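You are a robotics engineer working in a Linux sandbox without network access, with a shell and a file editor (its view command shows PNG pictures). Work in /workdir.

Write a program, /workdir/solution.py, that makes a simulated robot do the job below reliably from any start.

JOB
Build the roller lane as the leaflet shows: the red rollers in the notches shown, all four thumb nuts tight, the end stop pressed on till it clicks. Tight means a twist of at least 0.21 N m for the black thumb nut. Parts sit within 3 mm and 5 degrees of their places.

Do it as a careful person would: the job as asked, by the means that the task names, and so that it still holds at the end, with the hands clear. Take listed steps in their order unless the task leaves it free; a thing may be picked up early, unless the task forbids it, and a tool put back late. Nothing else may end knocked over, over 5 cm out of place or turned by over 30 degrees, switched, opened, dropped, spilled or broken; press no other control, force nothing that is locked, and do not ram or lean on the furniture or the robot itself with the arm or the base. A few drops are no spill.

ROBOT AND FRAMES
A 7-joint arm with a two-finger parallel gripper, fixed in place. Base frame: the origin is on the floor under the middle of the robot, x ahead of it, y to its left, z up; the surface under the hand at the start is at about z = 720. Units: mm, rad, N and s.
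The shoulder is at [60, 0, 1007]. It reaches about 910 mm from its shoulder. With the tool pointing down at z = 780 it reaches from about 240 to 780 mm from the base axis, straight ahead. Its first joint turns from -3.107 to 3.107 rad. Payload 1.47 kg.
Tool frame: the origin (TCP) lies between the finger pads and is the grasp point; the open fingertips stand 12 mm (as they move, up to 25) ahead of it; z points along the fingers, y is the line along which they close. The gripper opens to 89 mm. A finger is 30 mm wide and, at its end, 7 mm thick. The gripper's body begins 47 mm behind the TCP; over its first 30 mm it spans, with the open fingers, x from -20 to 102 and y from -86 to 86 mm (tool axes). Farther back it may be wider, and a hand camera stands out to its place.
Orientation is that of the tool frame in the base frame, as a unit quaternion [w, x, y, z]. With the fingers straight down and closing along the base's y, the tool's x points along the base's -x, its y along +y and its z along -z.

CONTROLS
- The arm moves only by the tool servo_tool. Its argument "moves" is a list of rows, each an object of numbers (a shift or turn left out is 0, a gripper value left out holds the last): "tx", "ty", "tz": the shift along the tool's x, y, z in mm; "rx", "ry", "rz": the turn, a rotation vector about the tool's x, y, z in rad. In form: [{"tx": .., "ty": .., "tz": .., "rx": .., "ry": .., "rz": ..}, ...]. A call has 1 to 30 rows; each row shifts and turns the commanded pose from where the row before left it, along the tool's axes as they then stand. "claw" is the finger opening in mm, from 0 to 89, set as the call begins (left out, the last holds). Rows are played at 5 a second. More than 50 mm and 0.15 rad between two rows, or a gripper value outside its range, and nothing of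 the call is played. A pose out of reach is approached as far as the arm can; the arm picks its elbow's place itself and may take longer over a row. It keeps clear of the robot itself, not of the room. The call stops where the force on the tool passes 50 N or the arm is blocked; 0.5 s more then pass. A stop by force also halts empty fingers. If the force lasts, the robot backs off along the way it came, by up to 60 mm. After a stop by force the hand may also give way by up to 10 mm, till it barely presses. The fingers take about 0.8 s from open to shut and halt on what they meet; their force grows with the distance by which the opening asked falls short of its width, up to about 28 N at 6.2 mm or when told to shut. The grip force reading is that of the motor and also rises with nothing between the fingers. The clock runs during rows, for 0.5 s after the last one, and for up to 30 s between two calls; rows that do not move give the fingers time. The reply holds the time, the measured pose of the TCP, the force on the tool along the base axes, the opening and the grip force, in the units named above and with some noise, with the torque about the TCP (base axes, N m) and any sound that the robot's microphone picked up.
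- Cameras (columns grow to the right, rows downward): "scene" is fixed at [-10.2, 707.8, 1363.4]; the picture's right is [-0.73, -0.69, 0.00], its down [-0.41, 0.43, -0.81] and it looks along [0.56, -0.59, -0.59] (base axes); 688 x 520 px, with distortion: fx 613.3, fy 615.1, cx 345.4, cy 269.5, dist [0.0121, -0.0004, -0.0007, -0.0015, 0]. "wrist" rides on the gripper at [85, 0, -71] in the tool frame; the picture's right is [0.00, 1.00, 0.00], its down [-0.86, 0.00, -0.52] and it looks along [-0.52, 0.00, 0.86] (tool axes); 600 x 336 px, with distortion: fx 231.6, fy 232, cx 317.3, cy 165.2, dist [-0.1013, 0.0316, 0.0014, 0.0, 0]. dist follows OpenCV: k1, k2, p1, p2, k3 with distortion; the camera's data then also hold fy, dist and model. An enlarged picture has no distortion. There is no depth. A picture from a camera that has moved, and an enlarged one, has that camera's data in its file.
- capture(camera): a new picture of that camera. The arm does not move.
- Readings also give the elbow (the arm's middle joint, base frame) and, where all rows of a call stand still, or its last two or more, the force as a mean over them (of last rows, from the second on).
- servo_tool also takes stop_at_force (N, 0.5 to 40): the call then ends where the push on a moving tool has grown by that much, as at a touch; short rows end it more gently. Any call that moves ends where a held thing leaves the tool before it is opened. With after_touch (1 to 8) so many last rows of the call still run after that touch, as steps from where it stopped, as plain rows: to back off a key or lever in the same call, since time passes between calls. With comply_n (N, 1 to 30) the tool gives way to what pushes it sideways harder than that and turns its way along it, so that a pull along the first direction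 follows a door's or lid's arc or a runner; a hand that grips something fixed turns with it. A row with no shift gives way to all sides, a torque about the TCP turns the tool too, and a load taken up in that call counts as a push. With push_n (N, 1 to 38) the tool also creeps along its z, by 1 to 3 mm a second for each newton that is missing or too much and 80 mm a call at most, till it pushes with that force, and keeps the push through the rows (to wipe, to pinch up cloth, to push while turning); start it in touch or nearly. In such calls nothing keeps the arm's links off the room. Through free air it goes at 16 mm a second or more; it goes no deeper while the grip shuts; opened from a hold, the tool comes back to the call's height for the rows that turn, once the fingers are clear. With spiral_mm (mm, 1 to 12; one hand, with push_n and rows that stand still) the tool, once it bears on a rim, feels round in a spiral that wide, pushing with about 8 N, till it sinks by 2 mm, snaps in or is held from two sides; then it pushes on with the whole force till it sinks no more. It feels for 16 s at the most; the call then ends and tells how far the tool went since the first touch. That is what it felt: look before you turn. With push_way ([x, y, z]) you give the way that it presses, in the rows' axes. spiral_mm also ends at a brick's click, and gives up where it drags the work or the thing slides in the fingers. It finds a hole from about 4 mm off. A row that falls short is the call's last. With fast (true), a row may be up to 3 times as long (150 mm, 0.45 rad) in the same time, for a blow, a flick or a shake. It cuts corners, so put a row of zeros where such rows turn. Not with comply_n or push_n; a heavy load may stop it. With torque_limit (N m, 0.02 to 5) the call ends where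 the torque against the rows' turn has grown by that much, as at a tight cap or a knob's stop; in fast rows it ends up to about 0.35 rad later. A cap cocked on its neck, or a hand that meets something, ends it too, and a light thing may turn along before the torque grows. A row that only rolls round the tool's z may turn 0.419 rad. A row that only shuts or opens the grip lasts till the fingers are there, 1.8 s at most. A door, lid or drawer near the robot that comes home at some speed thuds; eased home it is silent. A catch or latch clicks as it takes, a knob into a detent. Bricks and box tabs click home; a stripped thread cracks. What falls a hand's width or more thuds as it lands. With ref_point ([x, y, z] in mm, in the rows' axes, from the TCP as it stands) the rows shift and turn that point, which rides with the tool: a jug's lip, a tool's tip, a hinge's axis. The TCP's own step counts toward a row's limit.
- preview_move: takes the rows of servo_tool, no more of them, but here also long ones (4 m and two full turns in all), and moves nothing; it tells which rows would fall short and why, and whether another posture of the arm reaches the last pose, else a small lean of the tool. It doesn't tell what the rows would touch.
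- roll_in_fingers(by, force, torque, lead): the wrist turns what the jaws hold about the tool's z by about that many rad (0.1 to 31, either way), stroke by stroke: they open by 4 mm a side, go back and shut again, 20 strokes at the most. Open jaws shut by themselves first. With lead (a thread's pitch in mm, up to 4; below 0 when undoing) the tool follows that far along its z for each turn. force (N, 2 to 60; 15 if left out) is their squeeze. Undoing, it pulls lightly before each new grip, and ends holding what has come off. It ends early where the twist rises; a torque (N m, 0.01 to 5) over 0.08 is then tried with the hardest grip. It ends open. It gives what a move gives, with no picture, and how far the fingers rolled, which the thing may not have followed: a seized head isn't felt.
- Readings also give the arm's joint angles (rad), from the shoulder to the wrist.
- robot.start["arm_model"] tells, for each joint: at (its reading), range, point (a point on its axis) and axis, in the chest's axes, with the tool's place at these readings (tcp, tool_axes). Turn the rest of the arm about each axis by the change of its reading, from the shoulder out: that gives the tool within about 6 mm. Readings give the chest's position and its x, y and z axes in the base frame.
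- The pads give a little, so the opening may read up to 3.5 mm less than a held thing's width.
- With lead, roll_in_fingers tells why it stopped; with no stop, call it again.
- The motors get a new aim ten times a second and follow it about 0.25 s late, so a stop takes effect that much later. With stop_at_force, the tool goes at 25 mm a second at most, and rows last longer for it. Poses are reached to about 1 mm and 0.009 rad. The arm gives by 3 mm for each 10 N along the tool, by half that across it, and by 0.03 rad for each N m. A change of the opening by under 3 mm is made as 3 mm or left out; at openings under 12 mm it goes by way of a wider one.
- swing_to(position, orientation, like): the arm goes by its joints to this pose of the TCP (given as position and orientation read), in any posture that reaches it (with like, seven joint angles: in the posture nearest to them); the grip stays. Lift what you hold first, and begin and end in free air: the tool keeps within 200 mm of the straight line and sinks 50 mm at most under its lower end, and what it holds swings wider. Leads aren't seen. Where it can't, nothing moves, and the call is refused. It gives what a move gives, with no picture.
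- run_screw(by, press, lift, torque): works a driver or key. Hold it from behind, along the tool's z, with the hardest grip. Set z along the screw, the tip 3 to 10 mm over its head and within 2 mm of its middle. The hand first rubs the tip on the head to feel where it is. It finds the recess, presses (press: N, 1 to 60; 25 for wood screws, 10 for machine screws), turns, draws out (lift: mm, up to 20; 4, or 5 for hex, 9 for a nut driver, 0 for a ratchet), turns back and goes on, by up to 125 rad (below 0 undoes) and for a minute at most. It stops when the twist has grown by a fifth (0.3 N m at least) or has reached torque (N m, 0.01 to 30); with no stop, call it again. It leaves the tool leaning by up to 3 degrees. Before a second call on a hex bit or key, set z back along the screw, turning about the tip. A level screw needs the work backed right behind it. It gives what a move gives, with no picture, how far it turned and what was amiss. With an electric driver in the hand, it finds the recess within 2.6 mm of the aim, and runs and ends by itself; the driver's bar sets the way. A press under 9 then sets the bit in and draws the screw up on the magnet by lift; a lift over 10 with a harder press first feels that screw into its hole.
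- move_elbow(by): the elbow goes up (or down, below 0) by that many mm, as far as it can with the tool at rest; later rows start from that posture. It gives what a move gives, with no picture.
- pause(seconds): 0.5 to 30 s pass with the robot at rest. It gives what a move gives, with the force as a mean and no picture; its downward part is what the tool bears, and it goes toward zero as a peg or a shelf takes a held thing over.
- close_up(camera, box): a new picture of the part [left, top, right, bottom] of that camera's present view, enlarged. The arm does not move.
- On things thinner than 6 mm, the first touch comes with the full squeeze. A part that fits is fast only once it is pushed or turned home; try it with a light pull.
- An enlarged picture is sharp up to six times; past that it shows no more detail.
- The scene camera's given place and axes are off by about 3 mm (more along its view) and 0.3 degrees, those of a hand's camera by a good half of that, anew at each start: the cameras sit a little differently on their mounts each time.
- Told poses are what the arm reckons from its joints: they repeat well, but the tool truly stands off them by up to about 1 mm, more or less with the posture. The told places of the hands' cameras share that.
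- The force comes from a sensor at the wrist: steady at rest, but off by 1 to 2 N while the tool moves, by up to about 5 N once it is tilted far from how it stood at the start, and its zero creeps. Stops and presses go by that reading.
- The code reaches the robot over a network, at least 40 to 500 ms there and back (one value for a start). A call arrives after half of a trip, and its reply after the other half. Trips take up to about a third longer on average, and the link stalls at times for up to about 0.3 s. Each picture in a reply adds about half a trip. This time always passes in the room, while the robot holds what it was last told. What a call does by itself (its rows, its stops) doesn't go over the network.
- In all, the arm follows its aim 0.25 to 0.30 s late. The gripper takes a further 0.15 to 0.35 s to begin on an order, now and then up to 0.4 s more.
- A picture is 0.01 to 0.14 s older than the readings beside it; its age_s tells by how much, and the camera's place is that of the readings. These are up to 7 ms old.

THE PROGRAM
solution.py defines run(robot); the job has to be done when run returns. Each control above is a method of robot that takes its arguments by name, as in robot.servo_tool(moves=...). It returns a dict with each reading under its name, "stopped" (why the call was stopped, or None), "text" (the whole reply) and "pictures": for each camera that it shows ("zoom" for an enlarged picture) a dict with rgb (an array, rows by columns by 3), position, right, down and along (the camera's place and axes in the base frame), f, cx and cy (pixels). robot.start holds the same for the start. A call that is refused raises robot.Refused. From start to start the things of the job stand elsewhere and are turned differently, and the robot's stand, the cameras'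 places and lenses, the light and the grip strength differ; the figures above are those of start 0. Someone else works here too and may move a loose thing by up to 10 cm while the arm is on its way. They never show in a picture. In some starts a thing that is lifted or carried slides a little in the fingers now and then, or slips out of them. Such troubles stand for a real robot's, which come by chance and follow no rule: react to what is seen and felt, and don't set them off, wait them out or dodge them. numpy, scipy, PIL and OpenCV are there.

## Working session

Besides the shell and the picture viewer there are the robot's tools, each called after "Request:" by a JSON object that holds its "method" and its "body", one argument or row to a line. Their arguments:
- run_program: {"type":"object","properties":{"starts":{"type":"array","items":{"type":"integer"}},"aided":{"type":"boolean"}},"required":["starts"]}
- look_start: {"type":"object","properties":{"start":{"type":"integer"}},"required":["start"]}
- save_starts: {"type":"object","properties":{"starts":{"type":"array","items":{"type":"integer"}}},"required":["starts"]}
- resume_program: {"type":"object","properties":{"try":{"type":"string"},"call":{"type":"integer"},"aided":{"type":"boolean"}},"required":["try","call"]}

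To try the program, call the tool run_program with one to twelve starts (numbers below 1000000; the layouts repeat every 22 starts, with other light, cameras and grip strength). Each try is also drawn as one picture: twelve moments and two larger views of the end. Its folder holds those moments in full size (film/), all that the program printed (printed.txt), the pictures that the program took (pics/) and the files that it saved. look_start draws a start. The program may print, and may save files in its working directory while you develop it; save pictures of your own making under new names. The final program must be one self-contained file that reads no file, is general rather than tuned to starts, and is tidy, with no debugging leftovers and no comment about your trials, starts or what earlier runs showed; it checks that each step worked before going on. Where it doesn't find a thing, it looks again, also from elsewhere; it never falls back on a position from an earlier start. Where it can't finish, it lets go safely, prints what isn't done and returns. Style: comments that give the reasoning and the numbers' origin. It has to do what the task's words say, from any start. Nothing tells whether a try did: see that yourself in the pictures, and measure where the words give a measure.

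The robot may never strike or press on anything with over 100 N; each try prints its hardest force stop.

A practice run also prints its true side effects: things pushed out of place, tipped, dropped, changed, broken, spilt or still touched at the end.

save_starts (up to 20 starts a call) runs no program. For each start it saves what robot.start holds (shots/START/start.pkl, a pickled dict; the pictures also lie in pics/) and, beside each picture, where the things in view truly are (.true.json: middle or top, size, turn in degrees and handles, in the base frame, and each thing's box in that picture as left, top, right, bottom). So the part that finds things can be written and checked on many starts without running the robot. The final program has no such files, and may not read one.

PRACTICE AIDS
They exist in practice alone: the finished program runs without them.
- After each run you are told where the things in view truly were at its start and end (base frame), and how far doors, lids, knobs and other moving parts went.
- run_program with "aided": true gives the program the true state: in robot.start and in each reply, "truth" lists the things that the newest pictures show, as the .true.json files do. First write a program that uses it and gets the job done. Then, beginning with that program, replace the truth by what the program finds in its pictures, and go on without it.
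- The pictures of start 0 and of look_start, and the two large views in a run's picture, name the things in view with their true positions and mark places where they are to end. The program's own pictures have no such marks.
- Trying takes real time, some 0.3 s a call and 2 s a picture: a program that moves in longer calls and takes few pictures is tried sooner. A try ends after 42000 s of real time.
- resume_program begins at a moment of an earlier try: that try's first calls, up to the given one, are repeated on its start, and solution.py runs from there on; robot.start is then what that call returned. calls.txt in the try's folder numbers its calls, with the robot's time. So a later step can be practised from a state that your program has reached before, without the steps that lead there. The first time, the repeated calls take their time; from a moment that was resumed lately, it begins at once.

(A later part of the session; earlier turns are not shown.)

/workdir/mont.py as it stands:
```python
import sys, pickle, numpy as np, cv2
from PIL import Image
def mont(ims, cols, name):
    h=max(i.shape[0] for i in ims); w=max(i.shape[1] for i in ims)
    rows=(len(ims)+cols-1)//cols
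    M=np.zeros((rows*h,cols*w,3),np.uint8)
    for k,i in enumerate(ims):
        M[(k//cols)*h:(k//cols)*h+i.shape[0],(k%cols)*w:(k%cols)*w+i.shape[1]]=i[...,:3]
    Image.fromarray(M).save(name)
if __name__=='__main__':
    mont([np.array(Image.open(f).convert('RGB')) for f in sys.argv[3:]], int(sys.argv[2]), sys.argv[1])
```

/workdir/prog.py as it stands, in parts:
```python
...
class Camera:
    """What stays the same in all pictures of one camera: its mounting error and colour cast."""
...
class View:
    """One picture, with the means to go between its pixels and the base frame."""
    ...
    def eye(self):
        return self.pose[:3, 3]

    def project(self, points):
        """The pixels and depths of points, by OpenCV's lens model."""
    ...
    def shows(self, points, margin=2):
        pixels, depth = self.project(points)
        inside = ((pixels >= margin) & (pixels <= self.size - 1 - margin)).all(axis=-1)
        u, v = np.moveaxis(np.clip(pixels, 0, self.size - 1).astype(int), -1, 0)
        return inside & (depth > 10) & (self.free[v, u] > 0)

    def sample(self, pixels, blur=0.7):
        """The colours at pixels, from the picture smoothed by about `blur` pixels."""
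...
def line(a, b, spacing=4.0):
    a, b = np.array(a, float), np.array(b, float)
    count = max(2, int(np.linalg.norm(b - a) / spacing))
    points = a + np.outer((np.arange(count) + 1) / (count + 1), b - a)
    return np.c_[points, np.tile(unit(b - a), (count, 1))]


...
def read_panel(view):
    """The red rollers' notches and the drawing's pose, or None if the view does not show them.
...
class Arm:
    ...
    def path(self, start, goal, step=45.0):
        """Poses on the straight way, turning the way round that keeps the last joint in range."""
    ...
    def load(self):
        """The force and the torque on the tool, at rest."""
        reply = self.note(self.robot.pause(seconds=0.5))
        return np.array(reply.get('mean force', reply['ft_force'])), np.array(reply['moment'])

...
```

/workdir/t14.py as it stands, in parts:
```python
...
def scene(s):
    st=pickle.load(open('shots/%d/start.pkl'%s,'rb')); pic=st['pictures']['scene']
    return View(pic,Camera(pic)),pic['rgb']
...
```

```bash
cd /workdir && ls shots | tr '\n' ' '; ls; sed -n 200,366p src/20_view.py; cat off.py dev_log.py
```

```text
0 1 10 11 12 13 14 15 16 17 18 19 2 20 21 3 4 5 6 7 8 9 ba0.py
ba2.py
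build.py
cal.pkl
cal2.pkl
crop.py
dev_chaos.py
dev_collect.py
dev_log.py
dev_resume.py
dev_x.py
dev_x_old.py
e1.py
e2.py
ed.py
ends.py
exp.py
hs.py
lastrun.sh
lib0.py
lib1.py
m2.py
mont.py
off.py
pics
prog.py
qs.py
resume.py
rs.py
runs
shots
show.py
showp.py
solution.py
src
src_bak1
src_bak2
src_bak3
src_bak4
src_bak5
start0
t1.py
t10.py
t11.py
t12.py
t13.py
t14.py
t15.py
t16.py
t17.py
t18.py
t19.py
t2.py
t20.py
t21.py
t22.py
t23.py
t24.py
t25.py
t26.py
t27.py
t28.py
t29.py
t3.py
t30.py
t31.py
t32.py
t4.py
t5.py
t6.py
t7.py
t8.py
t9.py
tidy1.py
tr.py
truth.py
v
zs.py
            strokes.append(pin[np.linalg.norm(passing, axis=1) > radius + 1])
    return np.vstack(strokes)[:, [2, 0, 1, 5, 3, 4]]


def nut_outline(part, eye):
    # The knurl's mean radius is 13.8. A chamfer of 1 mm leads in to the head's face, whose crisp
    # rim stands for the knurl's edge on the near side. Both faces of the head look alike.
    middle, half = np.mean(NUT_HEAD), np.ptp(NUT_HEAD) / 2
    side = np.sign(eye[2] - middle)
    height = abs(eye[2] - middle)
    flanks = np.vstack(cylinder(np.r_[eye[:2], height], 13.8, -half, half - 1, 36, 2.5))
    face = ring(0, 0, half, 13.05, 36)
    near = [(points[:, :2] @ eye[:2] > 150) & (height > half) for points in (flanks, face)]
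    head = np.vstack([flanks[~(near[0] & (flanks[:, 2] == half - 1))], face[near[1]]])
    strokes = [head * (1, 1, side, 1, 1, 1) + (0, 0, middle, 0, 0, 0)]
    if abs(eye[2]) > 0.3 * np.linalg.norm(eye):         # the hole
        strokes.append(ring(0, 0, side * HALF['nut'][2], 3.25, 20))
    if eye[2] < NUT_HEAD[0]:                            # the near edge of the collar underneath
        collar = ring(0, 0, -HALF['nut'][2], COLLAR, 20)
        strokes.append(collar[collar[:, :2] @ eye[:2] > 0])
    return np.vstack(strokes)


def stop_outline(part, eye):
    half, strokes = np.array(HALF['stop']), []
    for axis, i, j in itertools.product(range(3), (-1, 1), (-1, 1)):
        signs = np.roll((0, i, j), axis)
        if (signs * eye > half).any():      # a face at this edge shows
            reach = np.eye(3)[axis] * half
            strokes.append(line(signs * half - reach, signs * half + reach))
    return np.vstack(strokes)


def flat_outline(part, eye):
    corners = {'arrow': ARROW, 'mat': rectangle(0, 0, *MAT_HALF),
               'panel': rectangle(0, 0, *PANEL_HALF)}
    return np.vstack(polygon(corners[part.kind], 0, 2.0 if part.kind == 'arrow' else 4.0))


OUTLINES = {'rail': bar_outline, 'guide': bar_outline, 'white': roller_outline,
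            'red': roller_outline, 'nut': nut_outline, 'stop': stop_outline,
            'arrow': flat_outline, 'mat': flat_outline, 'panel': flat_outline}


class Lane(Part):
    """The plate, and the parts that are built onto it with their poses in its frame."""

    def __init__(self, where):
        super().__init__('lane', where)
        self.built = []
        self.bare = False           # whether to leave the parts out of the outline

    def parts(self):
        return [part.at(self.pose @ part.pose) for part in self.built]

    def grooves(self):
        """The poses of rollers that would rest between two seated neighbours."""
        rollers = [part for part in self.parts() if part.kind in ROLLERS]
        return [pose((a.middle + b.middle) / 2 + 14.7 * UP, a.pose[:3, :3])     # 24 mm from either
                for a, b in itertools.combinations(rollers, 2) if a.gap_to(b.middle) < 40]

    def could_bear(self, roller):
        """False if a roller would hang in the air, or balance along a rail or another roller."""
        along = unit(roller.pose[:3, 0] * (1, 1, 0))
        return roller.middle[2] < self.middle[2] + 48 and not any(
            abs(part.pose[:3, 0] @ along) > 0.93
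            and part.gap_to(np.r_[roller.middle[:2], part.middle[2]]) < 3
            for part in self.parts())

    def outline(self, eye):
        """What shows of the rim, the arrow, the studs' tops and the parts."""
        plate = polygon(rectangle(0, 0, *PLATE_HALF), 0) + polygon(ARROW, 0, 2.0)
        strokes = [(None, np.vstack(plate))]
        for part in [] if self.bare else self.built:
            own = part.outline(carry(inverse(part.pose), eye))
            tangents = own[:, 3:] @ part.pose[:3, :3].T
            strokes.append((part, np.c_[carry(part.pose, own[:, :3]), tangents]))
        shown = [ring(x, y, STUD_TOP, 2.05, 40) for x, y in STUDS]      # within their chamfers
        for owner, stroke in strokes:
            for part in self.built:
                if part is not owner:
                    stroke = stroke[~part.hides(stroke[:, :3], eye)]
            shown.append(stroke)
        return np.vstack(shown)

    def surface(self):
        studs = [tube_points(3, 0, STUD_TOP) + (x, y, 0) for x, y in STUDS]
        tab = box_points(-np.array(TAB_HALF), np.array(TAB_HALF), 4.0) + (TAB_X, 0, TAB_HALF[2])
        return carry(self.pose, np.vstack(studs + [tab] + [part.surface() for part in self.built]))


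# ---------------------------------------------------------------------------------------------
# Fitting outlines to pictures
# ---------------------------------------------------------------------------------------------
FAINT = 0.035       # the least contrast that is an edge; grain stays under about 0.02


def edges_of(view, part, reach):
    """The outline's points that show in a view, and what View.find_edges gives for them."""
    outline = part.outline(carry(inverse(part.pose), view.eye))
    points, tangents = carry(part.pose, outline[:, :3]), outline[:, 3:] @ part.pose[:3, :3].T
    shown = view.shows(points, 4)
    if shown.sum() < 6:
        return None
    return (points[shown],) + view.find_edges(points[shown], tangents[shown], reach)


def support(views, part):
    """The share of an outline that lies on an edge of the views, to 0.7 mm or a pixel."""
    found = filter(None, (edges_of(view, part, 1.5) for view in views))
    hits = [(np.abs(offset) < span / 2) & (contrast > FAINT)
            for _, offset, contrast, _, span in found]
    return float(np.concatenate(hits).mean()) if hits else 0.0


def fit(views, start, slack, reaches, camera=None):
    """Moves the part `start` so that its outline lies on the edges in the views.

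    `slack` is how far off it may be: three shifts and three turns in its own axes. Each of
    `reaches` is one round, which looks that far for edges. With `camera`, that camera's
    mounting error is estimated along with the pose."""
    part = start.at(start.pose)
    mount_slack = (3, 3, 3, 0.006, 0.006, 0.006) if camera else ()     # twice what the task tells
    stiffness = 1 / np.square(np.r_[slack, mount_slack])
    for reach in reaches:
        rows, offsets, weights, spans = [], [], [], []
        for view in views:
            found = edges_of(view, part, reach)
            if found is None:
                continue
            points, offset, contrast, change, span = found
            # How the offsets answer to shifts and turns of the thing and, opposite, of the camera.
            columns = [sign * answer @ frame[:3, :3]
                       for sign, frame in ((1, part.pose), (-1, view.pose))[:2 if camera else 1]
                       for answer in (change, np.cross(points - frame[:3, 3], change))]
            rows.append(np.hstack(columns))
            offsets.append(offset)
            # Neighbouring points err alike, so a view counts as 12 of them at the most.
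            weights.append(np.clip(contrast / FAINT / 2 - 0.3, 0, 1) * min(1, 12 / len(offset)))
            spans.append(np.full(len(offset), span))
        if not rows:
            break
        rows, offsets, weights, spans = map(np.concatenate, (rows, offsets, weights, spans))
        moved = [inverse(start.pose) @ part.pose] + ([camera.error] if camera else [])
        strain = np.concatenate([np.r_[m[:3, 3], turn_vector(m[:3, :3])] for m in moved])
        step = np.zeros(len(stiffness))
        for share in (1.0, 0.5, 0.3, 0.2):          # Cauchy weights that narrow step by step
            scale = np.maximum(0.5, share * spans)
            weight = weights / (1 + ((offsets - rows @ step) / scale) ** 2) / scale ** 2
            step = np.linalg.solve(rows.T @ (rows * weight[:, None]) + np.diag(stiffness),
                                   rows.T @ (weight * offsets) - stiffness * strain)
        part.pose = part.pose @ pose(step[:3], turn(step[3:6]))
        if camera:
            camera.error = camera.error @ pose(step[6:9], turn(step[9:]))
    part.quality = support(views, part)
    return part


def slides(shift, yaw):
    """The slack of a thing that stays level at its height."""
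    return shift, shift, 0.01, 1e-5, 1e-5, yaw


def best_fit(views, starts, slack, reaches):
    # A bar's plain faces also fit where its top with the holes shows, so they have to fit better.
    return max((fit(views, start, slack, reaches) for start in starts),
               key=lambda part: part.quality - 0.1 * part.fallen)
"""offline helpers"""
import pickle, numpy as np, cv2, importlib, sys
import prog
from prog import *
from mont import mont
np.set_printoptions(precision=2, suppress=True, linewidth=220)
class Lazy:
    def __init__(self, L, camera, use_error): self.L, self.camera, self.use_error = L, camera, use_error
    def __len__(self): return len(self.L)
    def __getitem__(self, i):
        if isinstance(i, slice): return [self[j] for j in range(*i.indices(len(self.L)))]
        e = self.L[i]; pic = dict(e['pic']); pic['rgb'] = cv2.imdecode(pic['rgb'], 1); cam = self.camera
        if self.use_error:
            cam = Camera.__new__(Camera); cam.lens = self.camera.lens; cam.gains = e['gains']; cam.error = e['error']
        v = View(pic, cam, e['tool'], e['opening']); v.entry = e; v.rgb = pic['rgb']; v.index = i; return v
def load(d, camera=None, use_error=False):
    L = pickle.load(open(d + '/views.pkl', 'rb'))
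    if camera is None:
        pic = dict(L[0]['pic']); pic['rgb'] = cv2.imdecode(pic['rgb'], 1); camera = Camera(pic); camera.gains = L[0]['gains']
    return Lazy(L, camera, use_error), camera
def draw(v, items=(), scale=1, mask=False, base=None):
    im = np.clip(v.image, 0, 255).astype(np.uint8) if base is None else base
    if mask: im = (im * (0.5 + 0.5 * v.free[..., None])).astype(np.uint8)
    if scale != 1: im = cv2.resize(im, None, fx=scale, fy=scale, interpolation=cv2.INTER_CUBIC)
    for part in items:
        where = part.pose; o = part.outline(carry(inverse(where), v.eye))
        p = carry(where, o[:, :3]); p = p[v.shows(p)]
        if len(p) == 0: continue
        for x, y in v.project(p)[0]:
            cv2.circle(im, (int(round((x + .5) * scale - .5)), int(round((y + .5) * scale - .5))), 0 if scale < 2 else 1, (255, 0, 255), -1)
    return im


# ---- development only ----
import pickle, time, traceback, sys
np.set_printoptions(precision=2, suppress=True, linewidth=220)
LOG, TRACE, T0 = [], [], time.time()
CUR = {'arm': None, 'depth': 0, 'job': None}
def say(*a):
    arm = CUR['arm']
    TRACE.append('%6.1f %5.0f %s%s' % (arm.reply['clock'] if arm else 0, time.time() - T0, ' ' * CUR['depth'], ' '.join(str(x) for x in a)))
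def pp(w):
    return '%s %s' % (w[:3, 3], 1000 * turn_vector(w[:3, :3]).round(4))
_vi = View.__init__
def _view_init(self, picture, camera, tool=None, opening=None):
    _vi(self, picture, camera, tool, opening)
    self.picture, self.opening_, self.index = picture, opening, None
View.__init__ = _view_init
_av = Arm.view
def _arm_view(self, points=None):
    v = _av(self, points)
    if v.index is None:
        v.index = len(LOG)
        pic = dict(v.picture); pic['rgb'] = cv2.imencode('.jpg', pic['rgb'], [cv2.IMWRITE_JPEG_QUALITY, 95, cv2.IMWRITE_JPEG_SAMPLING_FACTOR, cv2.IMWRITE_JPEG_SAMPLING_FACTOR_444])[1]
        f = sys._getframe(1); tags = []
        while f and len(tags) < 3:
            if f.f_code.co_name not in ('view', '_arm_view', '<listcomp>', '<lambda>', '<genexpr>', 'wrapped', 'look'): tags.append(f.f_code.co_name)
            f = f.f_back
        job = CUR['job']
        LOG.append(dict(pic=pic, tool=v.tool, opening=v.opening_, error=self.camera.error.copy(), gains=self.camera.gains, tag='<'.join(tags), clock=self.reply['clock'], fits=[],
                        held=job and job.held and (job.held.kind, job.held.pose)))
    return v
Arm.view = _arm_view
def pack(p):
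    return (p.kind, p.pose.copy(), p.quality, [(b.kind, b.pose) for b in getattr(p, 'built', [])])
def _wrap_fit(name):
    inner = globals()[name]
    def wrapped(views, start, *a, **k):
        r = inner(views, start, *a, **k)
        caller = sys._getframe(1).f_code.co_name
        if caller not in ('<genexpr>', 'refind_lane', 'find_parts', 'part_at', 'read_panel', 'find_plate'):
            s = start if name == 'fit' else start[0]
            d = inverse(s.pose) @ r.pose
            say('fit', caller, r.kind, 'views', [v.index for v in views], 'q %.2f' % r.quality, np.array([support([v], r) for v in views]), 'moved', d[:3, 3], (1000 * turn_vector(d[:3, :3])).round(1))
            for v in views:
                if v.index is not None: LOG[v.index]['fits'].append(pack(r) + (caller, s.pose))
        return r
    globals()[name] = wrapped
_wrap_fit('fit'); _wrap_fit('best_fit')
def _wrap(cls, name, after=None):
    inner = getattr(cls, name)
    def wrapped(self, *a, **k):
        CUR['job'] = self
        if name in ('install', 'recover', 'centre_rollers'):
            self.in_recover = name == 'recover'; STATES[CALLS[0]] = freeze(self)
        say(name, *[x if isinstance(x, str) else '%s %s tilt %.2f q %.2f' % (x.kind, carry(inverse(self.lane.pose), x.middle), np.arccos(np.clip(x.pose[2, 2], -1, 1)), x.quality) if isinstance(x, Part) else x[:3, 3] if isinstance(x, np.ndarray) and x.shape == (4, 4) else '' for x in a], 'call', CALLS[0])
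        CUR['depth'] += 1
        try:
            r = inner(self, *a, **k)
            if after: after(self, r)
            return r
        except Setback as e:
            if not hasattr(e, 'said'): e.said = True; say('!! SETBACK', e)
            raise
        finally: CUR['depth'] -= 1
    setattr(cls, name, wrapped)
def _loose(self, r):
    say('loose', '; '.join('%s %s %.2f' % (p.kind, carry(inverse(self.lane.pose), p.middle).round(), p.quality) for p in self.loose))
def _held(self, r):
    say('held', self.held.pose[:3, 3], 'x', self.held.pose[:3, 0].round(3), 'z', self.held.pose[:3, 2].round(3), 'open', self.arm.opening, 'lean', yaw_and_lean(self.arm.tool)[1], 'joints', np.array(self.arm.reply['joint angles']), 'model roll %.2f' % self.arm.posture(self.arm.tool).roll)
for n, f in (('survey', _loose), ('calibrate', lambda s, r: say('lane', pp(s.lane.pose), 'cam', pp(s.arm.camera.error))), ('measure_lane', None), ('read_leaflet', lambda s, r: say(r))):
    _wrap(Workplace, n, f)
_wrap(Workplace, 'straighten'); _wrap(Workplace, 'refind_lane')
for n, f in (('install', None), ('inspect', None), ('pick', _held), ('measure_hold', _held), ('lower', lambda s, r: say('->', r)), ('tighten', None), ('press', None), ('recover', None), ('set_down', None), ('stopover', lambda s, r: say('->', len(r), r and (carry(inverse(s.lane.pose), r[0][:3, 3]), r[0][2, :3]))), ('drag_clear', None), ('tip_over', lambda s, r: say('->', r)), ('right_way_up', lambda s, r: say(r.pose[:3, 2])), ('confirm', None), ('centre_rollers', None), ('slide', None)):
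    if hasattr(Builder, n): _wrap(Builder, n, f)
CALLS, JOINTS, STATES = [0], [], {}
def freeze(o):
    if isinstance(o, (Spy,)): return None
    if type(o).__name__ in ('Builder', 'Arm', 'Camera', 'Part', 'Lane'):
        d = dict(o.__dict__)
        if 'lens' in d: d['lens'] = dict(d['lens'], rgb=d['lens']['rgb'].shape)
        if 'reply' in d: d['reply'] = {k: v for k, v in d['reply'].items() if k in ('clock', 'joint angles', 'stopped')}
        return {'__cls': type(o).__name__, 'd': {k: freeze(v) for k, v in d.items()}}
    if isinstance(o, (list, tuple)): return type(o)(freeze(v) for v in o)
    if isinstance(o, dict): return {k: freeze(v) for k, v in o.items()}
    if isinstance(o, np.ndarray): return {'__arr': o.tolist()}
    if isinstance(o, np.generic): return o.item()
    return o
def thaw(o):
    if isinstance(o, dict) and '__cls' in o:
        x = object.__new__(globals()[o['__cls']]); x.__dict__.update({k: thaw(v) for k, v in o['d'].items()})
        if hasattr(x, 'lens'): x.lens['rgb'] = np.zeros(x.lens['rgb'], np.uint8); x.gains = x.gains.astype(np.float32)
        return x
    if isinstance(o, dict) and '__arr' in o: return np.array(o['__arr'])
    if isinstance(o, (list, tuple)): return type(o)(thaw(v) for v in o)
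    if isinstance(o, dict): return {k: thaw(v) for k, v in o.items()}
    return o
class Spy:
    def __init__(self, robot): self._r = robot; self.start = robot.start; self.Refused = robot.Refused
    def __getattr__(self, name):
        def call(**k):
            CALLS[0] += 1
            r = getattr(self._r, name)(**k)
            if 'joint angles' in r and name not in ('capture', 'close_up'):
                JOINTS.append('%d %.1f %s %s %s j %s elbow %s' % (CALLS[0], r['clock'], name, r['position'], r['orientation'], r['joint angles'], r['elbow']))
            for l in r['text'].split('\n'):
                if 'short' in l or 'reach' in l: say('. SHORT', CALLS[0], l[:200], r.get('joint angles'))
            if name in ('roll_in_fingers', 'pause') or r.get('stopped') or 'stop_at_force' in k or 'push_n' in k or r.get('sound') or 'sound' in r['text'] or 'hear' in r['text']:
                extra = {x: r[x] for x in r if x not in KNOWN}
                say('.', name, {x: k[x] for x in k if x != 'moves'}, 'pos', r.get('position'), 'F', r.get('ft_force'), 'M', r.get('moment'), 'op', r.get('opening'), 'stopped:', r.get('stopped'), extra or '')
            return r
        return call
KNOWN = {'clock', 'position', 'orientation', 'ft_force', 'moment', 'opening', 'grasp_force', 'joint angles', 'elbow', 'chest position', 'chest axes', 'stopped', 'text', 'pictures', 'truth'}
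_ai = Arm.__init__
def _arm_init(self, robot):
    _ai(self, robot); CUR['arm'] = self
Arm.__init__ = _arm_init
_as = Arm.settle
def _settle(self, goal, *a, **k):
    c = CALLS[0]; _as(self, goal, *a, **k)
    say('settle calls', CALLS[0] - c, 'miss', self.tool[:3, 3] - goal[:3, 3], (1000 * turn_vector(self.tool[:3, :3] @ goal[:3, :3].T)).round(1))
Arm.settle = _settle
def save_log():
    pickle.dump(LOG, open('views.pkl', 'wb'))
    pickle.dump(STATES, open('states.pkl', 'wb'))
    open('joints.txt', 'w').write('\n'.join(JOINTS) + '\n')
    open('trace.txt', 'w').write('\n'.join(TRACE) + '\n')
_prepare = Builder.prepare
def _prep0(self):
    self.todo = _prepare(self); return self.todo
Builder.prepare = _prep0
_run = run
def run(robot):
    try:
        _run(Spy(robot))
    except Exception:
        say(traceback.format_exc()); print(traceback.format_exc()[-900:])
    finally:
        say('end'); print('calls', CALLS[0], 'real', int(time.time() - T0))
        save_log()
```

```bash
cd /workdir && python3 - <<'E'
import json,glob
d=json.load(open('shots/20/pics/000_scene.true.json'))
print(type(d), d if not isinstance(d,(list,dict)) else (list(d.keys()) if isinstance(d,dict) else len(d)))
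L=d if isinstance(d,list) else d.get('things')
for t in L: print({k:v for k,v in t.items()})
E
```

```text
<class 'dict'> ['time_s', 'things']
{'name': 'notched rail', 'centre': [409.0, -30.0, 740.0], 'size': [440.0, 16.0, 28.0], 'yaw': -90.0, 'tilt': 0, 'foot_top_z': [726.0, 754.0], 'box': [207, 252, 415, 379]}
{'name': 'yellow guide', 'centre': [327.0, -30.0, 734.0], 'size': [440.0, 16.0, 16.0], 'yaw': -90.0, 'tilt': 0, 'foot_top_z': [726.0, 742.0], 'box': [171, 279, 381, 413]}
{'name': 'notched rail', 'centre': [368.0, -30.0, 740.0], 'size': [440.0, 16.0, 28.0], 'yaw': -90.0, 'tilt': 0, 'foot_top_z': [726.0, 754.0], 'box': [189, 262, 398, 396]}
{'name': 'yellow guide', 'centre': [287.0, -30.0, 734.0], 'size': [440.0, 16.0, 16.0], 'yaw': -90.0, 'tilt': 0, 'foot_top_z': [726.0, 742.0], 'box': [152, 289, 363, 431]}
{'name': 'white roller', 'centre': [493.0, 442.0, 732.0], 'size': [154.0, 24.0, 24.0], 'yaw': 177.0, 'tilt': 0, 'foot_top_z': [720.0, 744.0], 'box': [130, 187, 193, 218]}
{'name': 'red brake roller', 'centre': [463.0, -370.0, 738.0], 'size': [154.0, 24.0, 24.0], 'yaw': -90.0, 'tilt': 2, 'foot_top_z': [726.0, 750.0], 'box': [456, 363, 555, 417]}
{'name': 'white roller', 'centre': [307.0, 310.0, 738.0], 'size': [154.0, 24.0, 24.0], 'yaw': -90.0, 'tilt': 2, 'foot_top_z': [726.0, 750.0], 'box': [101, 244, 152, 280]}
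{'name': 'white roller', 'centre': [359.0, -370.0, 738.0], 'size': [154.0, 24.0, 24.0], 'yaw': -90.0, 'tilt': 2, 'foot_top_z': [726.0, 750.0], 'box': [416, 403, 520, 466]}
{'name': 'red brake roller', 'centre': [463.0, 310.0, 738.0], 'size': [154.0, 24.0, 24.0], 'yaw': -90.0, 'tilt': 2, 'foot_top_z': [726.0, 750.0], 'box': [167, 211, 219, 243]}
{'name': 'white roller', 'centre': [569.0, -429.0, 738.0], 'size': [154.0, 24.0, 24.0], 'yaw': 13.0, 'tilt': 0, 'foot_top_z': [726.0, 750.0], 'box': [557, 334, 589, 403]}
{'name': 'white roller', 'centre': [359.0, 310.0, 738.0], 'size': [154.0, 24.0, 24.0], 'yaw': -90.0, 'tilt': 2, 'foot_top_z': [726.0, 750.0], 'box': [122, 233, 176, 267]}
{'name': 'white roller', 'centre': [411.0, -370.0, 738.0], 'size': [154.0, 24.0, 24.0], 'yaw': -90.0, 'tilt': 2, 'foot_top_z': [726.0, 750.0], 'box': [437, 382, 538, 440]}
{'name': 'white roller', 'centre': [515.0, 310.0, 738.0], 'size': [154.0, 24.0, 24.0], 'yaw': -90.0, 'tilt': 2, 'foot_top_z': [726.0, 750.0], 'box': [187, 201, 240, 231]}
{'name': 'white roller', 'centre': [307.0, -370.0, 738.0], 'size': [154.0, 24.0, 24.0], 'yaw': -90.0, 'tilt': 2, 'foot_top_z': [726.0, 750.0], 'box': [393, 427, 499, 494]}
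{'name': 'black thumb nut', 'centre': [577.0, 242.0, 734.0], 'size': [28.0, 28.0, 16.0], 'yaw': -90.0, 'tilt': 0, 'foot_top_z': [726.0, 742.0], 'box': [252, 210, 266, 222]}
{'name': 'black thumb nut', 'centre': [597.0, 312.0, 734.0], 'size': [28.0, 28.0, 16.0], 'yaw': 65.0, 'tilt': 0, 'foot_top_z': [726.0, 742.0], 'box': [235, 195, 249, 207]}
```

```bash
cd /workdir && cat > t33.py <<'E'
from off import *
import json
ims=[]
LANES={}
for s in range(22):
    T=json.load(open('shots/%d/pics/000_scene.true.json'%s))['things']
    offs=[115,197,156,237]
    c=[(t['centre'][0]+o,t['centre'][1]) for t,o in zip(T[:4],offs) if abs(t['yaw']+90)<0.5]
    c=np.median(c,axis=0); LANES[s]=c
    st=pickle.load(open('shots/%d/start.pkl'%s,'rb'))
    p=st['pictures']['scene']; v=View(p,Camera(p))
    xs=np.arange(450,-300,-2.5); ys=np.arange(750,-750,-2.5)
    X,Y=np.meshgrid(xs,ys,indexing='ij')
    P=np.dstack([X+c[0],Y+c[1],np.full_like(X,722.)])
    im=np.clip(v.sample(v.project(P)[0]),0,255).astype(np.uint8); im[~v.shows(P)]=0
    for x in (89.5+105,): cv2.line(im,(0,int((450-x)/2.5)),(600,int((450-x)/2.5)),(255,0,255),1)
    cv2.putText(im,'%d %s'%(s,c),(3,14),0,0.5,(0,255,0),1)
    ims.append(im[:230])
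    print(s,c,np.round(p['position']))
pickle.dump(LANES,open('lanes.pkl','wb'))
mont(ims[12:],2,'v/a.png'); mont(ims[:12],2,'v/b.png')
E
python3 t33.py
```

```text
0 [574.  20.] [ -10.  708. 1363.]
1 [524. -80.] [  88.  742. 1479.]
2 [574.  20.] [-113. -718. 1781.]
3 [524.  70.] [ 232.  894. 1384.]
4 [624.  70.] [ 156. -541. 1550.]
5 [ 624. -130.] [ 110.  488. 1561.]
6 [574.  20.] [  38. -850. 1842.]
7 [524. -80.] [  -3.  460. 1591.]
8 [524.  20.] [  47. -634. 1452.]
9 [624. -30.] [  36.  510. 1565.]
10 [524.  20.] [ 122.  641. 1622.]
11 [624. -30.] [ 255. -629. 1585.]
12 [574.  70.] [  37. -550. 1594.]
13 [ 624. -130.] [  94.  313. 1649.]
14 [524.  20.] [ -70.  596. 1558.]
15 [ 624. -130.] [ 118. -814. 1502.]
16 [624. -30.] [ -82. -835. 1758.]
17 [524.  20.] [ 275.  818. 1470.]
18 [574.  70.] [-208.  790. 1797.]
19 [674. -30.] [ 280.  513. 1645.]
20 [524. -30.] [-170. -607. 1408.]
21 [624. -30.] [  50.  551. 1565.]
```

View /workdir/v/a.png

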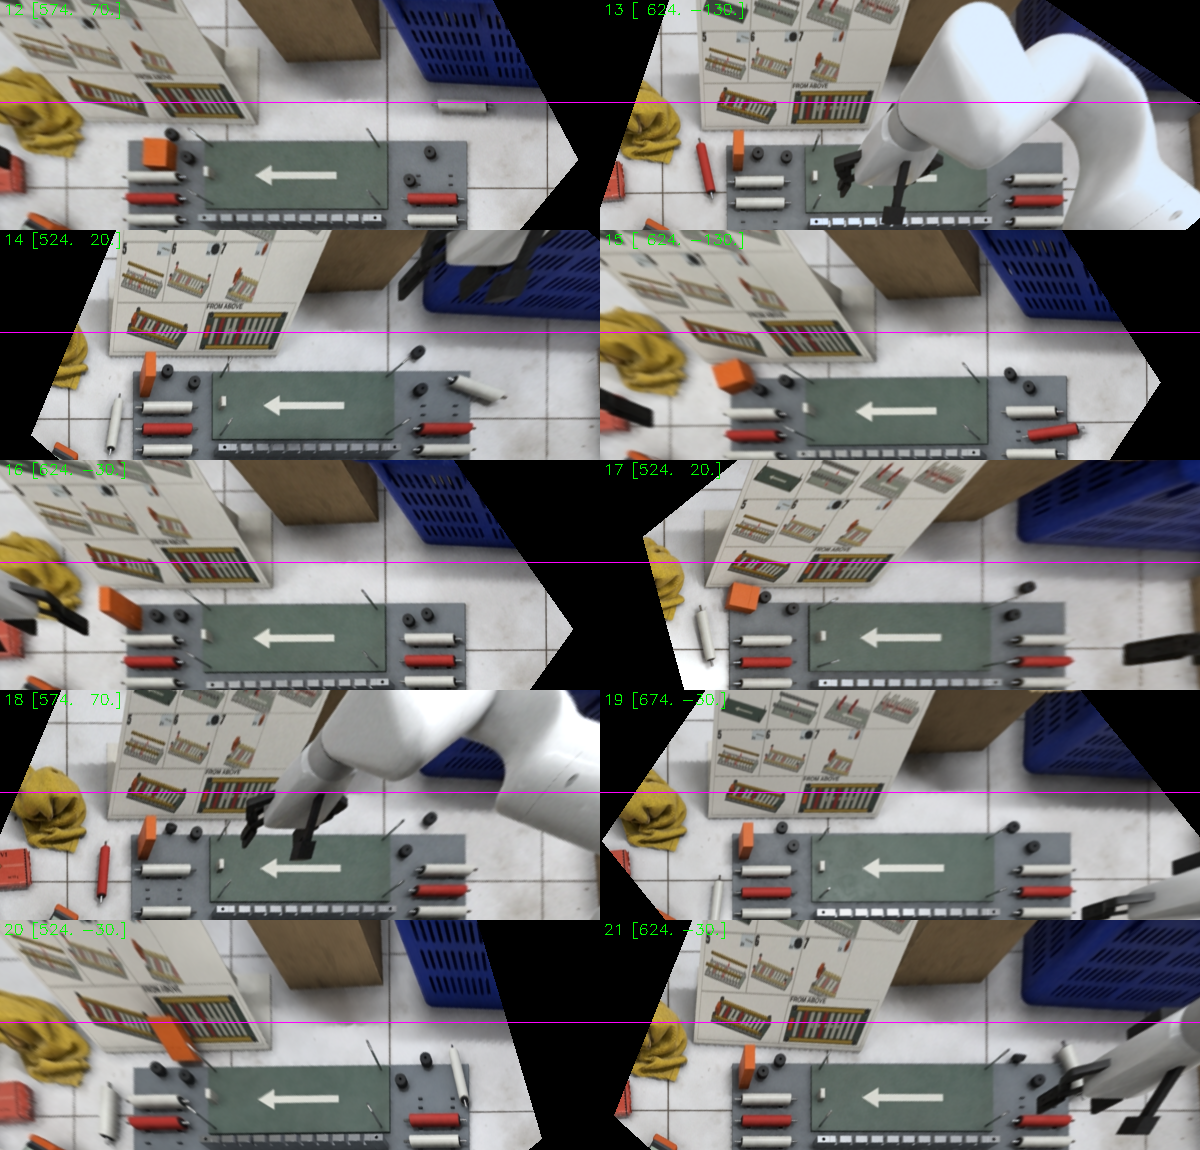

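```bash
cd /workdir && cat > t34.py <<'E'
import json,pickle,numpy as np
L=pickle.load(open('lanes.pkl','rb'))
nom=None
rel={}
for s in range(22):
    T=json.load(open('shots/%d/pics/000_scene.true.json'%s))['things']
    rel[s]=T
import collections
# nominal by index (when all 16 seen in the same order)
for s in range(22):
    T=rel[s]; out=[]
    for i,t in enumerate(T):
        p=np.array(t['centre'][:2])-L[s]
        if abs(t['yaw']+90)>0.6 or (t['name'].endswith('roller') and t['tilt']!=2) :
            out.append('%s(%d,%d,%d)y%d%s'%(t['name'].split()[-1][:4],p[0],p[1],t['centre'][2],t['yaw'],' t%d'%t['tilt'] if t['tilt'] else ''))
    print(s,L[s],len(T),' '.join(out))
print([ (t['name'],list(np.array(t['centre'][:2])-L[16])) for t in rel[16]])
E
python3 t34.py; ls runs/039_start12/pics | head -30; cat runs/039_start12/pics/$(ls runs/039_start12/pics | grep json | sed -n 4p)
```

```text
0 [574.  20.] 16 guid(-274,-64,728)y-92 roll(-166,-377,738)y99 t7 roll(-276,281,732)y95 nut(98,282,731)y-114 t36
1 [524. -80.] 16 guid(-242,-25,734)y-93 roll(-63,494,732)y18 roll(61,-413,738)y-26 t8
2 [574.  20.] 16 roll(-245,412,738)y-83 t8 roll(-190,366,738)y84 t8 nut(36,273,734)y-155 nut(97,282,731)y-107 t41
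3 [524.  70.] 16 guid(-267,-47,728)y-89 roll(-214,405,738)y83 t5 roll(-242,-376,738)y-112 t8 nut(66,338,734)y119 nut(99,269,728)y-74 t4
4 [624.  70.] 16 roll(-62,390,738)y-83 t17 roll(79,-388,738)y-4 t8 nut(73,346,734)y6 nut(99,304,728)y-179 t4
5 [ 624. -130.] 16 roll(-272,360,732)y91 roll(60,-390,738)y-158 t8 roll(-240,-374,738)y93 t1
6 [574.  20.] 16 roll(-245,375,738)y-61 t8 roll(-70,468,732)y-178 roll(61,-405,738)y34 t8 nut(99,273,731)y-134 t37
7 [524. -80.] 16 roll(-237,-412,738)y-80 t8 nut(98,267,731)y-26 t35
8 [524.  20.] 16 roll(-242,391,738)y81 t8 nut(46,340,734)y63 nut(99,352,731)y-14 t37
9 [624. -30.] 16 roll(-288,332,732)y96 t97 roll(-186,437,736)y119 t7 nut(85,334,734)y-32
10 [524.  20.] 16 roll(-103,495,732)y178 nut(97,271,731)y76 t38 nut(44,293,734)y-24
11 [624. -30.] 16 nut(70,269,734)y-138 nut(41,324,734)y-126
12 [574.  70.] 16 roll(172,-412,732)y88 t9 nut(100,305,728)y175 t3 nut(40,261,734)y68
13 [ 624. -130.] 16 roll(-61,339,738)y-90 t7 roll(-276,320,732)y-86 roll(28,471,732)y12 nut(62,342,734)y144
14 [524.  20.] 16 roll(-47,467,732)y171 roll(37,-420,738)y-109 t8 nut(81,338,734)y38
15 [ 624. -130.] 16 roll(-59,-392,738)y99 t4 nut(73,266,734)y-84
16 [624. -30.] 16 rail(-124,-25,740)y91
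17 [524.  20.] 16 roll(6,481,732)y-169 nut(70,271,734)y171 nut(100,335,728)y6 t3
18 [574.  70.] 16 roll(-9,492,732)y-5 roll(-9,-357,738)y90 t8 nut(84,262,734)y-160 nut(99,323,731)y16 t31
19 [674. -30.] 16 roll(-92,460,732)y173 nut(101,298,728)y159 t3
20 [524. -30.] 16 roll(-31,472,732)y177 roll(45,-399,738)y13 nut(73,342,734)y65
21 [624. -30.] 16 roll(62,-416,738)y-160 t8 roll(-244,-416,738)y95 t37 nut(59,347,734)y2
[('notched rail', [np.float64(-124.0), np.float64(-25.0)]), ('yellow guide', [np.float64(-197.0), np.float64(0.0)]), ('notched rail', [np.float64(-156.0), np.float64(0.0)]), ('yellow guide', [np.float64(-237.0), np.float64(0.0)]), ('white roller', [np.float64(-113.0), np.float64(340.0)]), ('red brake roller', [np.float64(-61.0), np.float64(-340.0)]), ('white roller', [np.float64(-217.0), np.float64(340.0)]), ('white roller', [np.float64(-165.0), np.float64(-340.0)]), ('red brake roller', [np.float64(-61.0), np.float64(340.0)]), ('white roller', [np.float64(-9.0), np.float64(-340.0)]), ('white roller', [np.float64(-165.0), np.float64(340.0)]), ('white roller', [np.float64(-113.0), np.float64(-340.0)]), ('white roller', [np.float64(-9.0), np.float64(340.0)]), ('white roller', [np.float64(-217.0), np.float64(-340.0)]), ('black thumb nut', [np.float64(53.0), np.float64(272.0)]), ('black thumb nut', [np.float64(53.0), np.float64(332.0)])]
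000_scene.json
000_scene.png
000_wrist.json
000_wrist.png
002_wrist.json
002_wrist.png
007_wrist.json
007_wrist.png
010_wrist.json
010_wrist.png
012_wrist.json
012_wrist.png
014_wrist.json
014_wrist.png
017_wrist.json
017_wrist.png
020_wrist.json
020_wrist.png
022_zoom.json
022_zoom.png
025_zoom.json
025_zoom.png
027_zoom.json
027_zoom.png
030_zoom.json
030_zoom.png
032_zoom.json
032_zoom.png
035_zoom.json
035_zoom.png
{"position": [633.9, -209.1, 1061.7], "right": [-0.02, -0.9887, 0.1483], "down": [-0.9736, 0.053, 0.2219], "along": [-0.2273, -0.1401, -0.9638], "f": 231.6, "cx": 317.3, "cy": 165.2, "fy": 232.0, "dist": [-0.1013, 0.0316, 0.0014, 0.0, 0], "model": "radial", "age_s": 0.105}
```

```bash
cd /workdir && cat > pk.py <<'E'
"""pictures of a run folder as views"""
from off import *
import json,glob,os
def pics(d):
    return sorted(f[:-4] for f in glob.glob(d+'/pics/*.png'))
def getv(f,cam=None):
    p=json.load(open(f+'.json')); p['rgb']=cv2.imread(f+'.png')[...,::-1].copy()
    v=View(p,cam or Camera(p)); v.name=os.path.basename(f); return v
def camera_of(d):
    return getv(d+'/pics/000_wrist').camera
E
cat > t35.py <<'E'
from pk import *
d='runs/039_start12'; cam=camera_of(d)
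tgt=np.array([[790,-342,730.]])
c=[]
for f in pics(d):
    p=json.load(open(f+'.json'))
    if 'scene' in f: continue
    v=getv(f,cam)
    if v.shows(tgt,30)[0]: c.append((v.name,v.eye.round(),v.project(tgt)[0].round()))
for x in c[:40]: print(*x)
E
python3 t35.py; cat mont.py
```

```text
000_wrist [ 319.  349. 1123.] [[ 64. 240.]]
245_zoom [ 659. -272.  912.] [[402. 181.]]
247_zoom [ 671. -231.  899.] [[347. 179.]]
276_zoom [ 660. -273.  910.] [[402. 177.]]
279_zoom [ 672. -234.  896.] [[350. 176.]]
308_zoom [ 662. -273.  910.] [[403. 176.]]
310_zoom [ 673. -234.  894.] [[350. 177.]]
423_zoom [ 659. -274.  916.] [[393. 181.]]
425_zoom [ 670. -231.  900.] [[344. 180.]]
463_zoom [ 662. -273.  910.] [[400. 177.]]
465_zoom [ 673. -233.  895.] [[351. 177.]]
503_zoom [ 643. -384.  984.] [[244. 172.]]
505_zoom [ 660. -408.  914.] [[244. 172.]]
569_wrist [ 679. -207. 1062.] [[382.  32.]]
578_zoom [ 657. -274.  914.] [[397. 182.]]
580_zoom [ 647. -198.  948.] [[348. 181.]]
658_zoom [ 658. -274.  914.] [[396. 180.]]
660_zoom [ 649. -199.  948.] [[349. 180.]]
672_wrist [632. 102. 972.] [[335. 281.]]
701_zoom [ 661. -269.  915.] [[405. 170.]]
703_zoom [ 653. -200.  952.] [[356. 168.]]
788_zoom [ 660. -271.  915.] [[397. 179.]]
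790_zoom [ 650. -198.  950.] [[350. 178.]]
819_zoom [ 660. -271.  914.] [[398. 181.]]
821_zoom [ 650. -198.  948.] [[350. 179.]]
import sys, pickle, numpy as np, cv2
from PIL import Image
def mont(ims, cols, name):
    h=max(i.shape[0] for i in ims); w=max(i.shape[1] for i in ims)
    rows=(len(ims)+cols-1)//cols
    M=np.zeros((rows*h,cols*w,3),np.uint8)
    for k,i in enumerate(ims):
        M[(k//cols)*h:(k//cols)*h+i.shape[0],(k%cols)*w:(k%cols)*w+i.shape[1]]=i[...,:3]
    Image.fromarray(M).save(name)
if __name__=='__main__':
    mont([np.array(Image.open(f).convert('RGB')) for f in sys.argv[3:]], int(sys.argv[2]), sys.argv[1])
```

```bash
cd /workdir && cat > t36.py <<'E'
from pk import *
ims=[]
# draw lines at given distances behind the mat, at table height and up a wall
def mark(v,lx,ly):
    im=np.clip(v.image,0,255).astype(np.uint8).copy()
    for b,col in ((105,(255,0,255)),(130,(0,255,0)),(155,(255,255,0))):
        for z in (720,):
            P=np.array([(lx+89.5+b,ly+y,z) for y in range(-800,-200,6)])
            P=P[v.shows(P)]
            for x,y in v.project(P)[0]: cv2.circle(im,(int(x),int(y)),0,col,-1)
    cv2.putText(im,v.name,(3,14),0,0.5,(0,255,0),1)
    return im
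d='runs/039_start12'; cam=camera_of(d)
for n in ('503_zoom','505_zoom','569_wrist','002_wrist'):
    ims.append(mark(getv(d+'/pics/'+n,cam),574,70))
mont(ims,2,'v/a.png')
ims=[]
for s,(lx,ly) in pickle.load(open('lanes.pkl','rb')).items():
    if s in (3,17,12,4):
        st=pickle.load(open('shots/%d/start.pkl'%s,'rb'))
        p=st['pictures']['scene']; v=View(p,Camera(p)); v.name=str(s)
        im=mark(v,lx,ly)
        for y in (-330,-450,-570):
            P=np.array([(lx+89.5+145,ly+y,z) for z in range(720,1300,6)]); P=P[v.shows(P)]
            for x,y in v.project(P)[0]: cv2.circle(im,(int(x),int(y)),0,(255,0,0),-1)
        ims.append(im)
mont(ims,2,'v/b.png')
E
python3 t36.py
```

```text
(no output)
```

View /workdir/v/a.png

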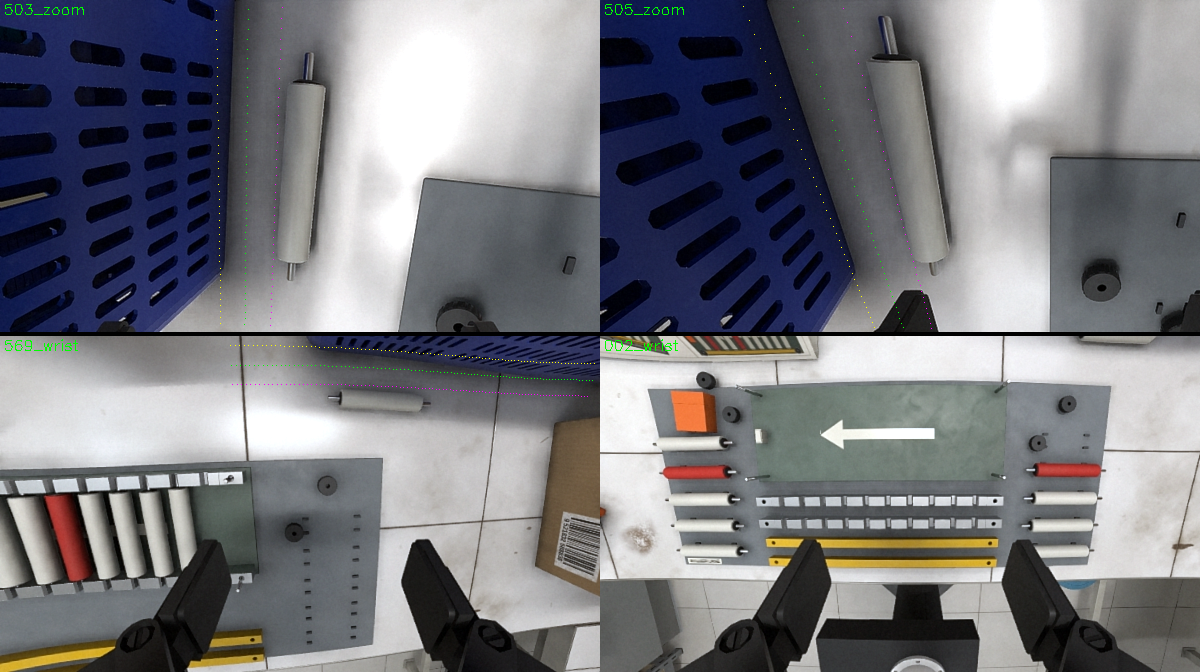

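View /workdir/v/b.png

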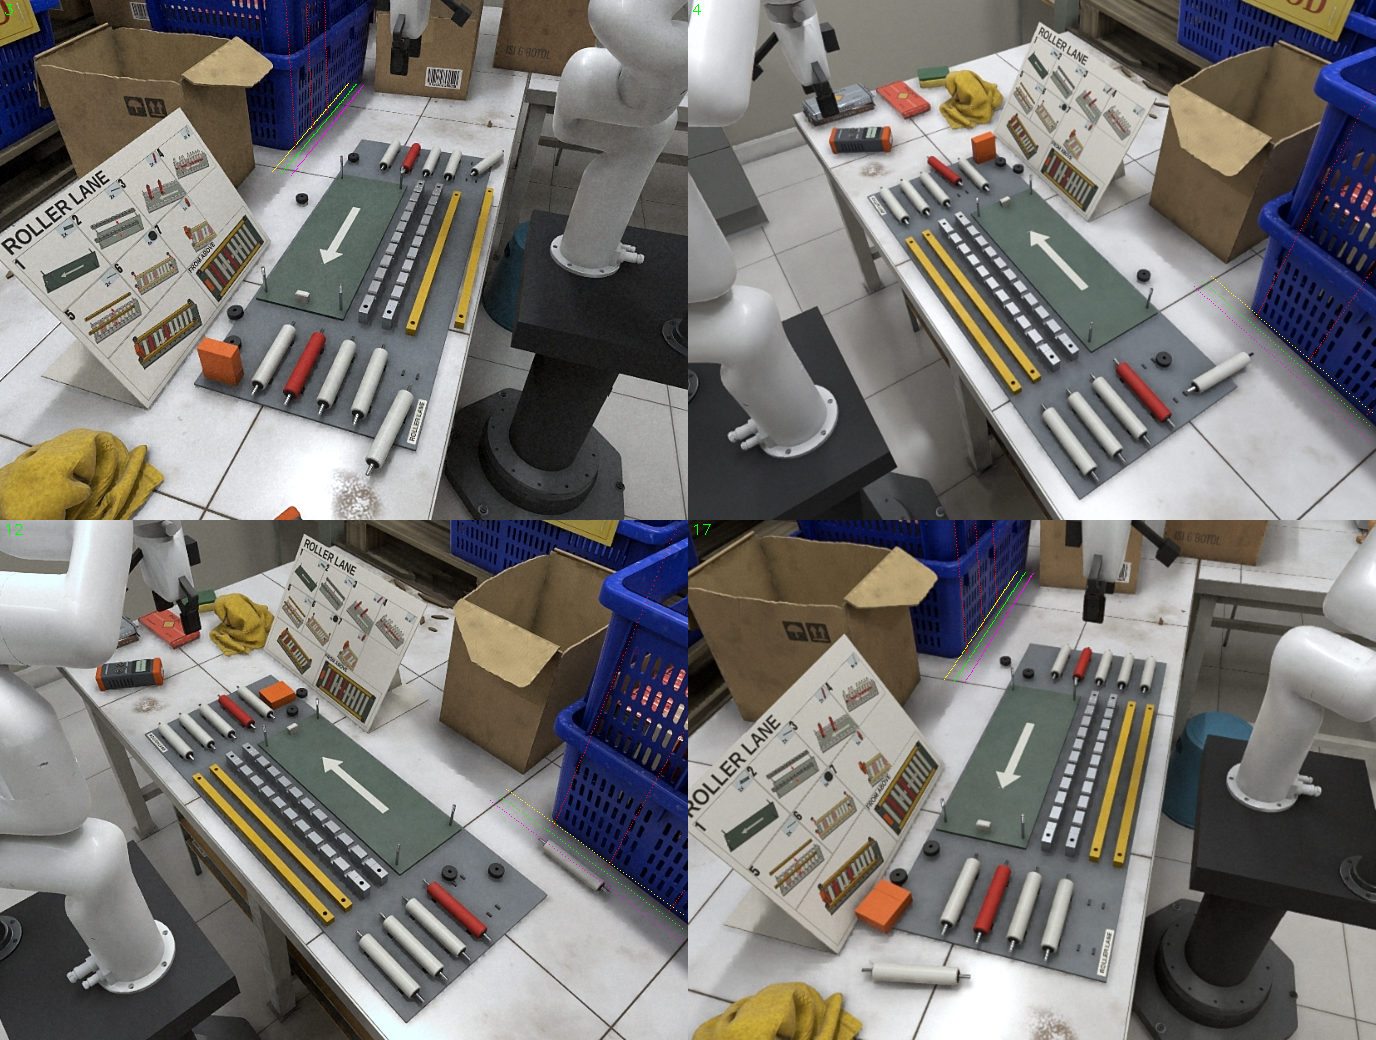

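```bash
cd /workdir && cat > t37.py <<'E'
from pk import *
d='runs/039_start20'; cam=camera_of(d)
F=[f for f in pics(d) if 'scene' not in f]
ims=[]
for f in F[:19]:
    v=getv(f,cam); r=read_panel(v)
    print(v.name,v.eye.round(),r and (r[0],r[1][:3,3].round()))
    im=np.clip(v.image,0,255).astype(np.uint8).copy(); cv2.putText(im,v.name,(3,14),0,0.5,(0,255,0),1); ims.append(im)
mont([ims[i] for i in (2,3,4,5,8,9,12,13)],2,'v/a.png')
E
python3 t37.py
```

```text
000_wrist [ 291.  270. 1138.] None
002_wrist [ 536.    0. 1145.] None
007_wrist [ 588.  242. 1060.] None
010_wrist [ 572.  -23. 1066.] None
012_wrist [ 593. -292. 1060.] None
015_wrist [ 396. -270. 1050.] None
017_wrist [ 402.  -22. 1062.] None
020_wrist [ 389.  218. 1053.] None
023_wrist [ 502.   54. 1105.] None
025_wrist [ 501. -346. 1106.] None
028_wrist [ 503.  353. 1105.] None
031_wrist [ 472. -611. 1101.] None
034_wrist [ 272.   55. 1104.] None
036_wrist [ 271. -346. 1106.] None
039_wrist [ 273.  354. 1104.] None
042_wrist [ 271. -646. 1107.] None
044_wrist [ 536.   -2. 1145.] None
049_wrist [ 620.  218. 1062.] None
052_wrist [ 608.  -49. 1066.] ([1, 4], array([677., 153., 769.]))
```

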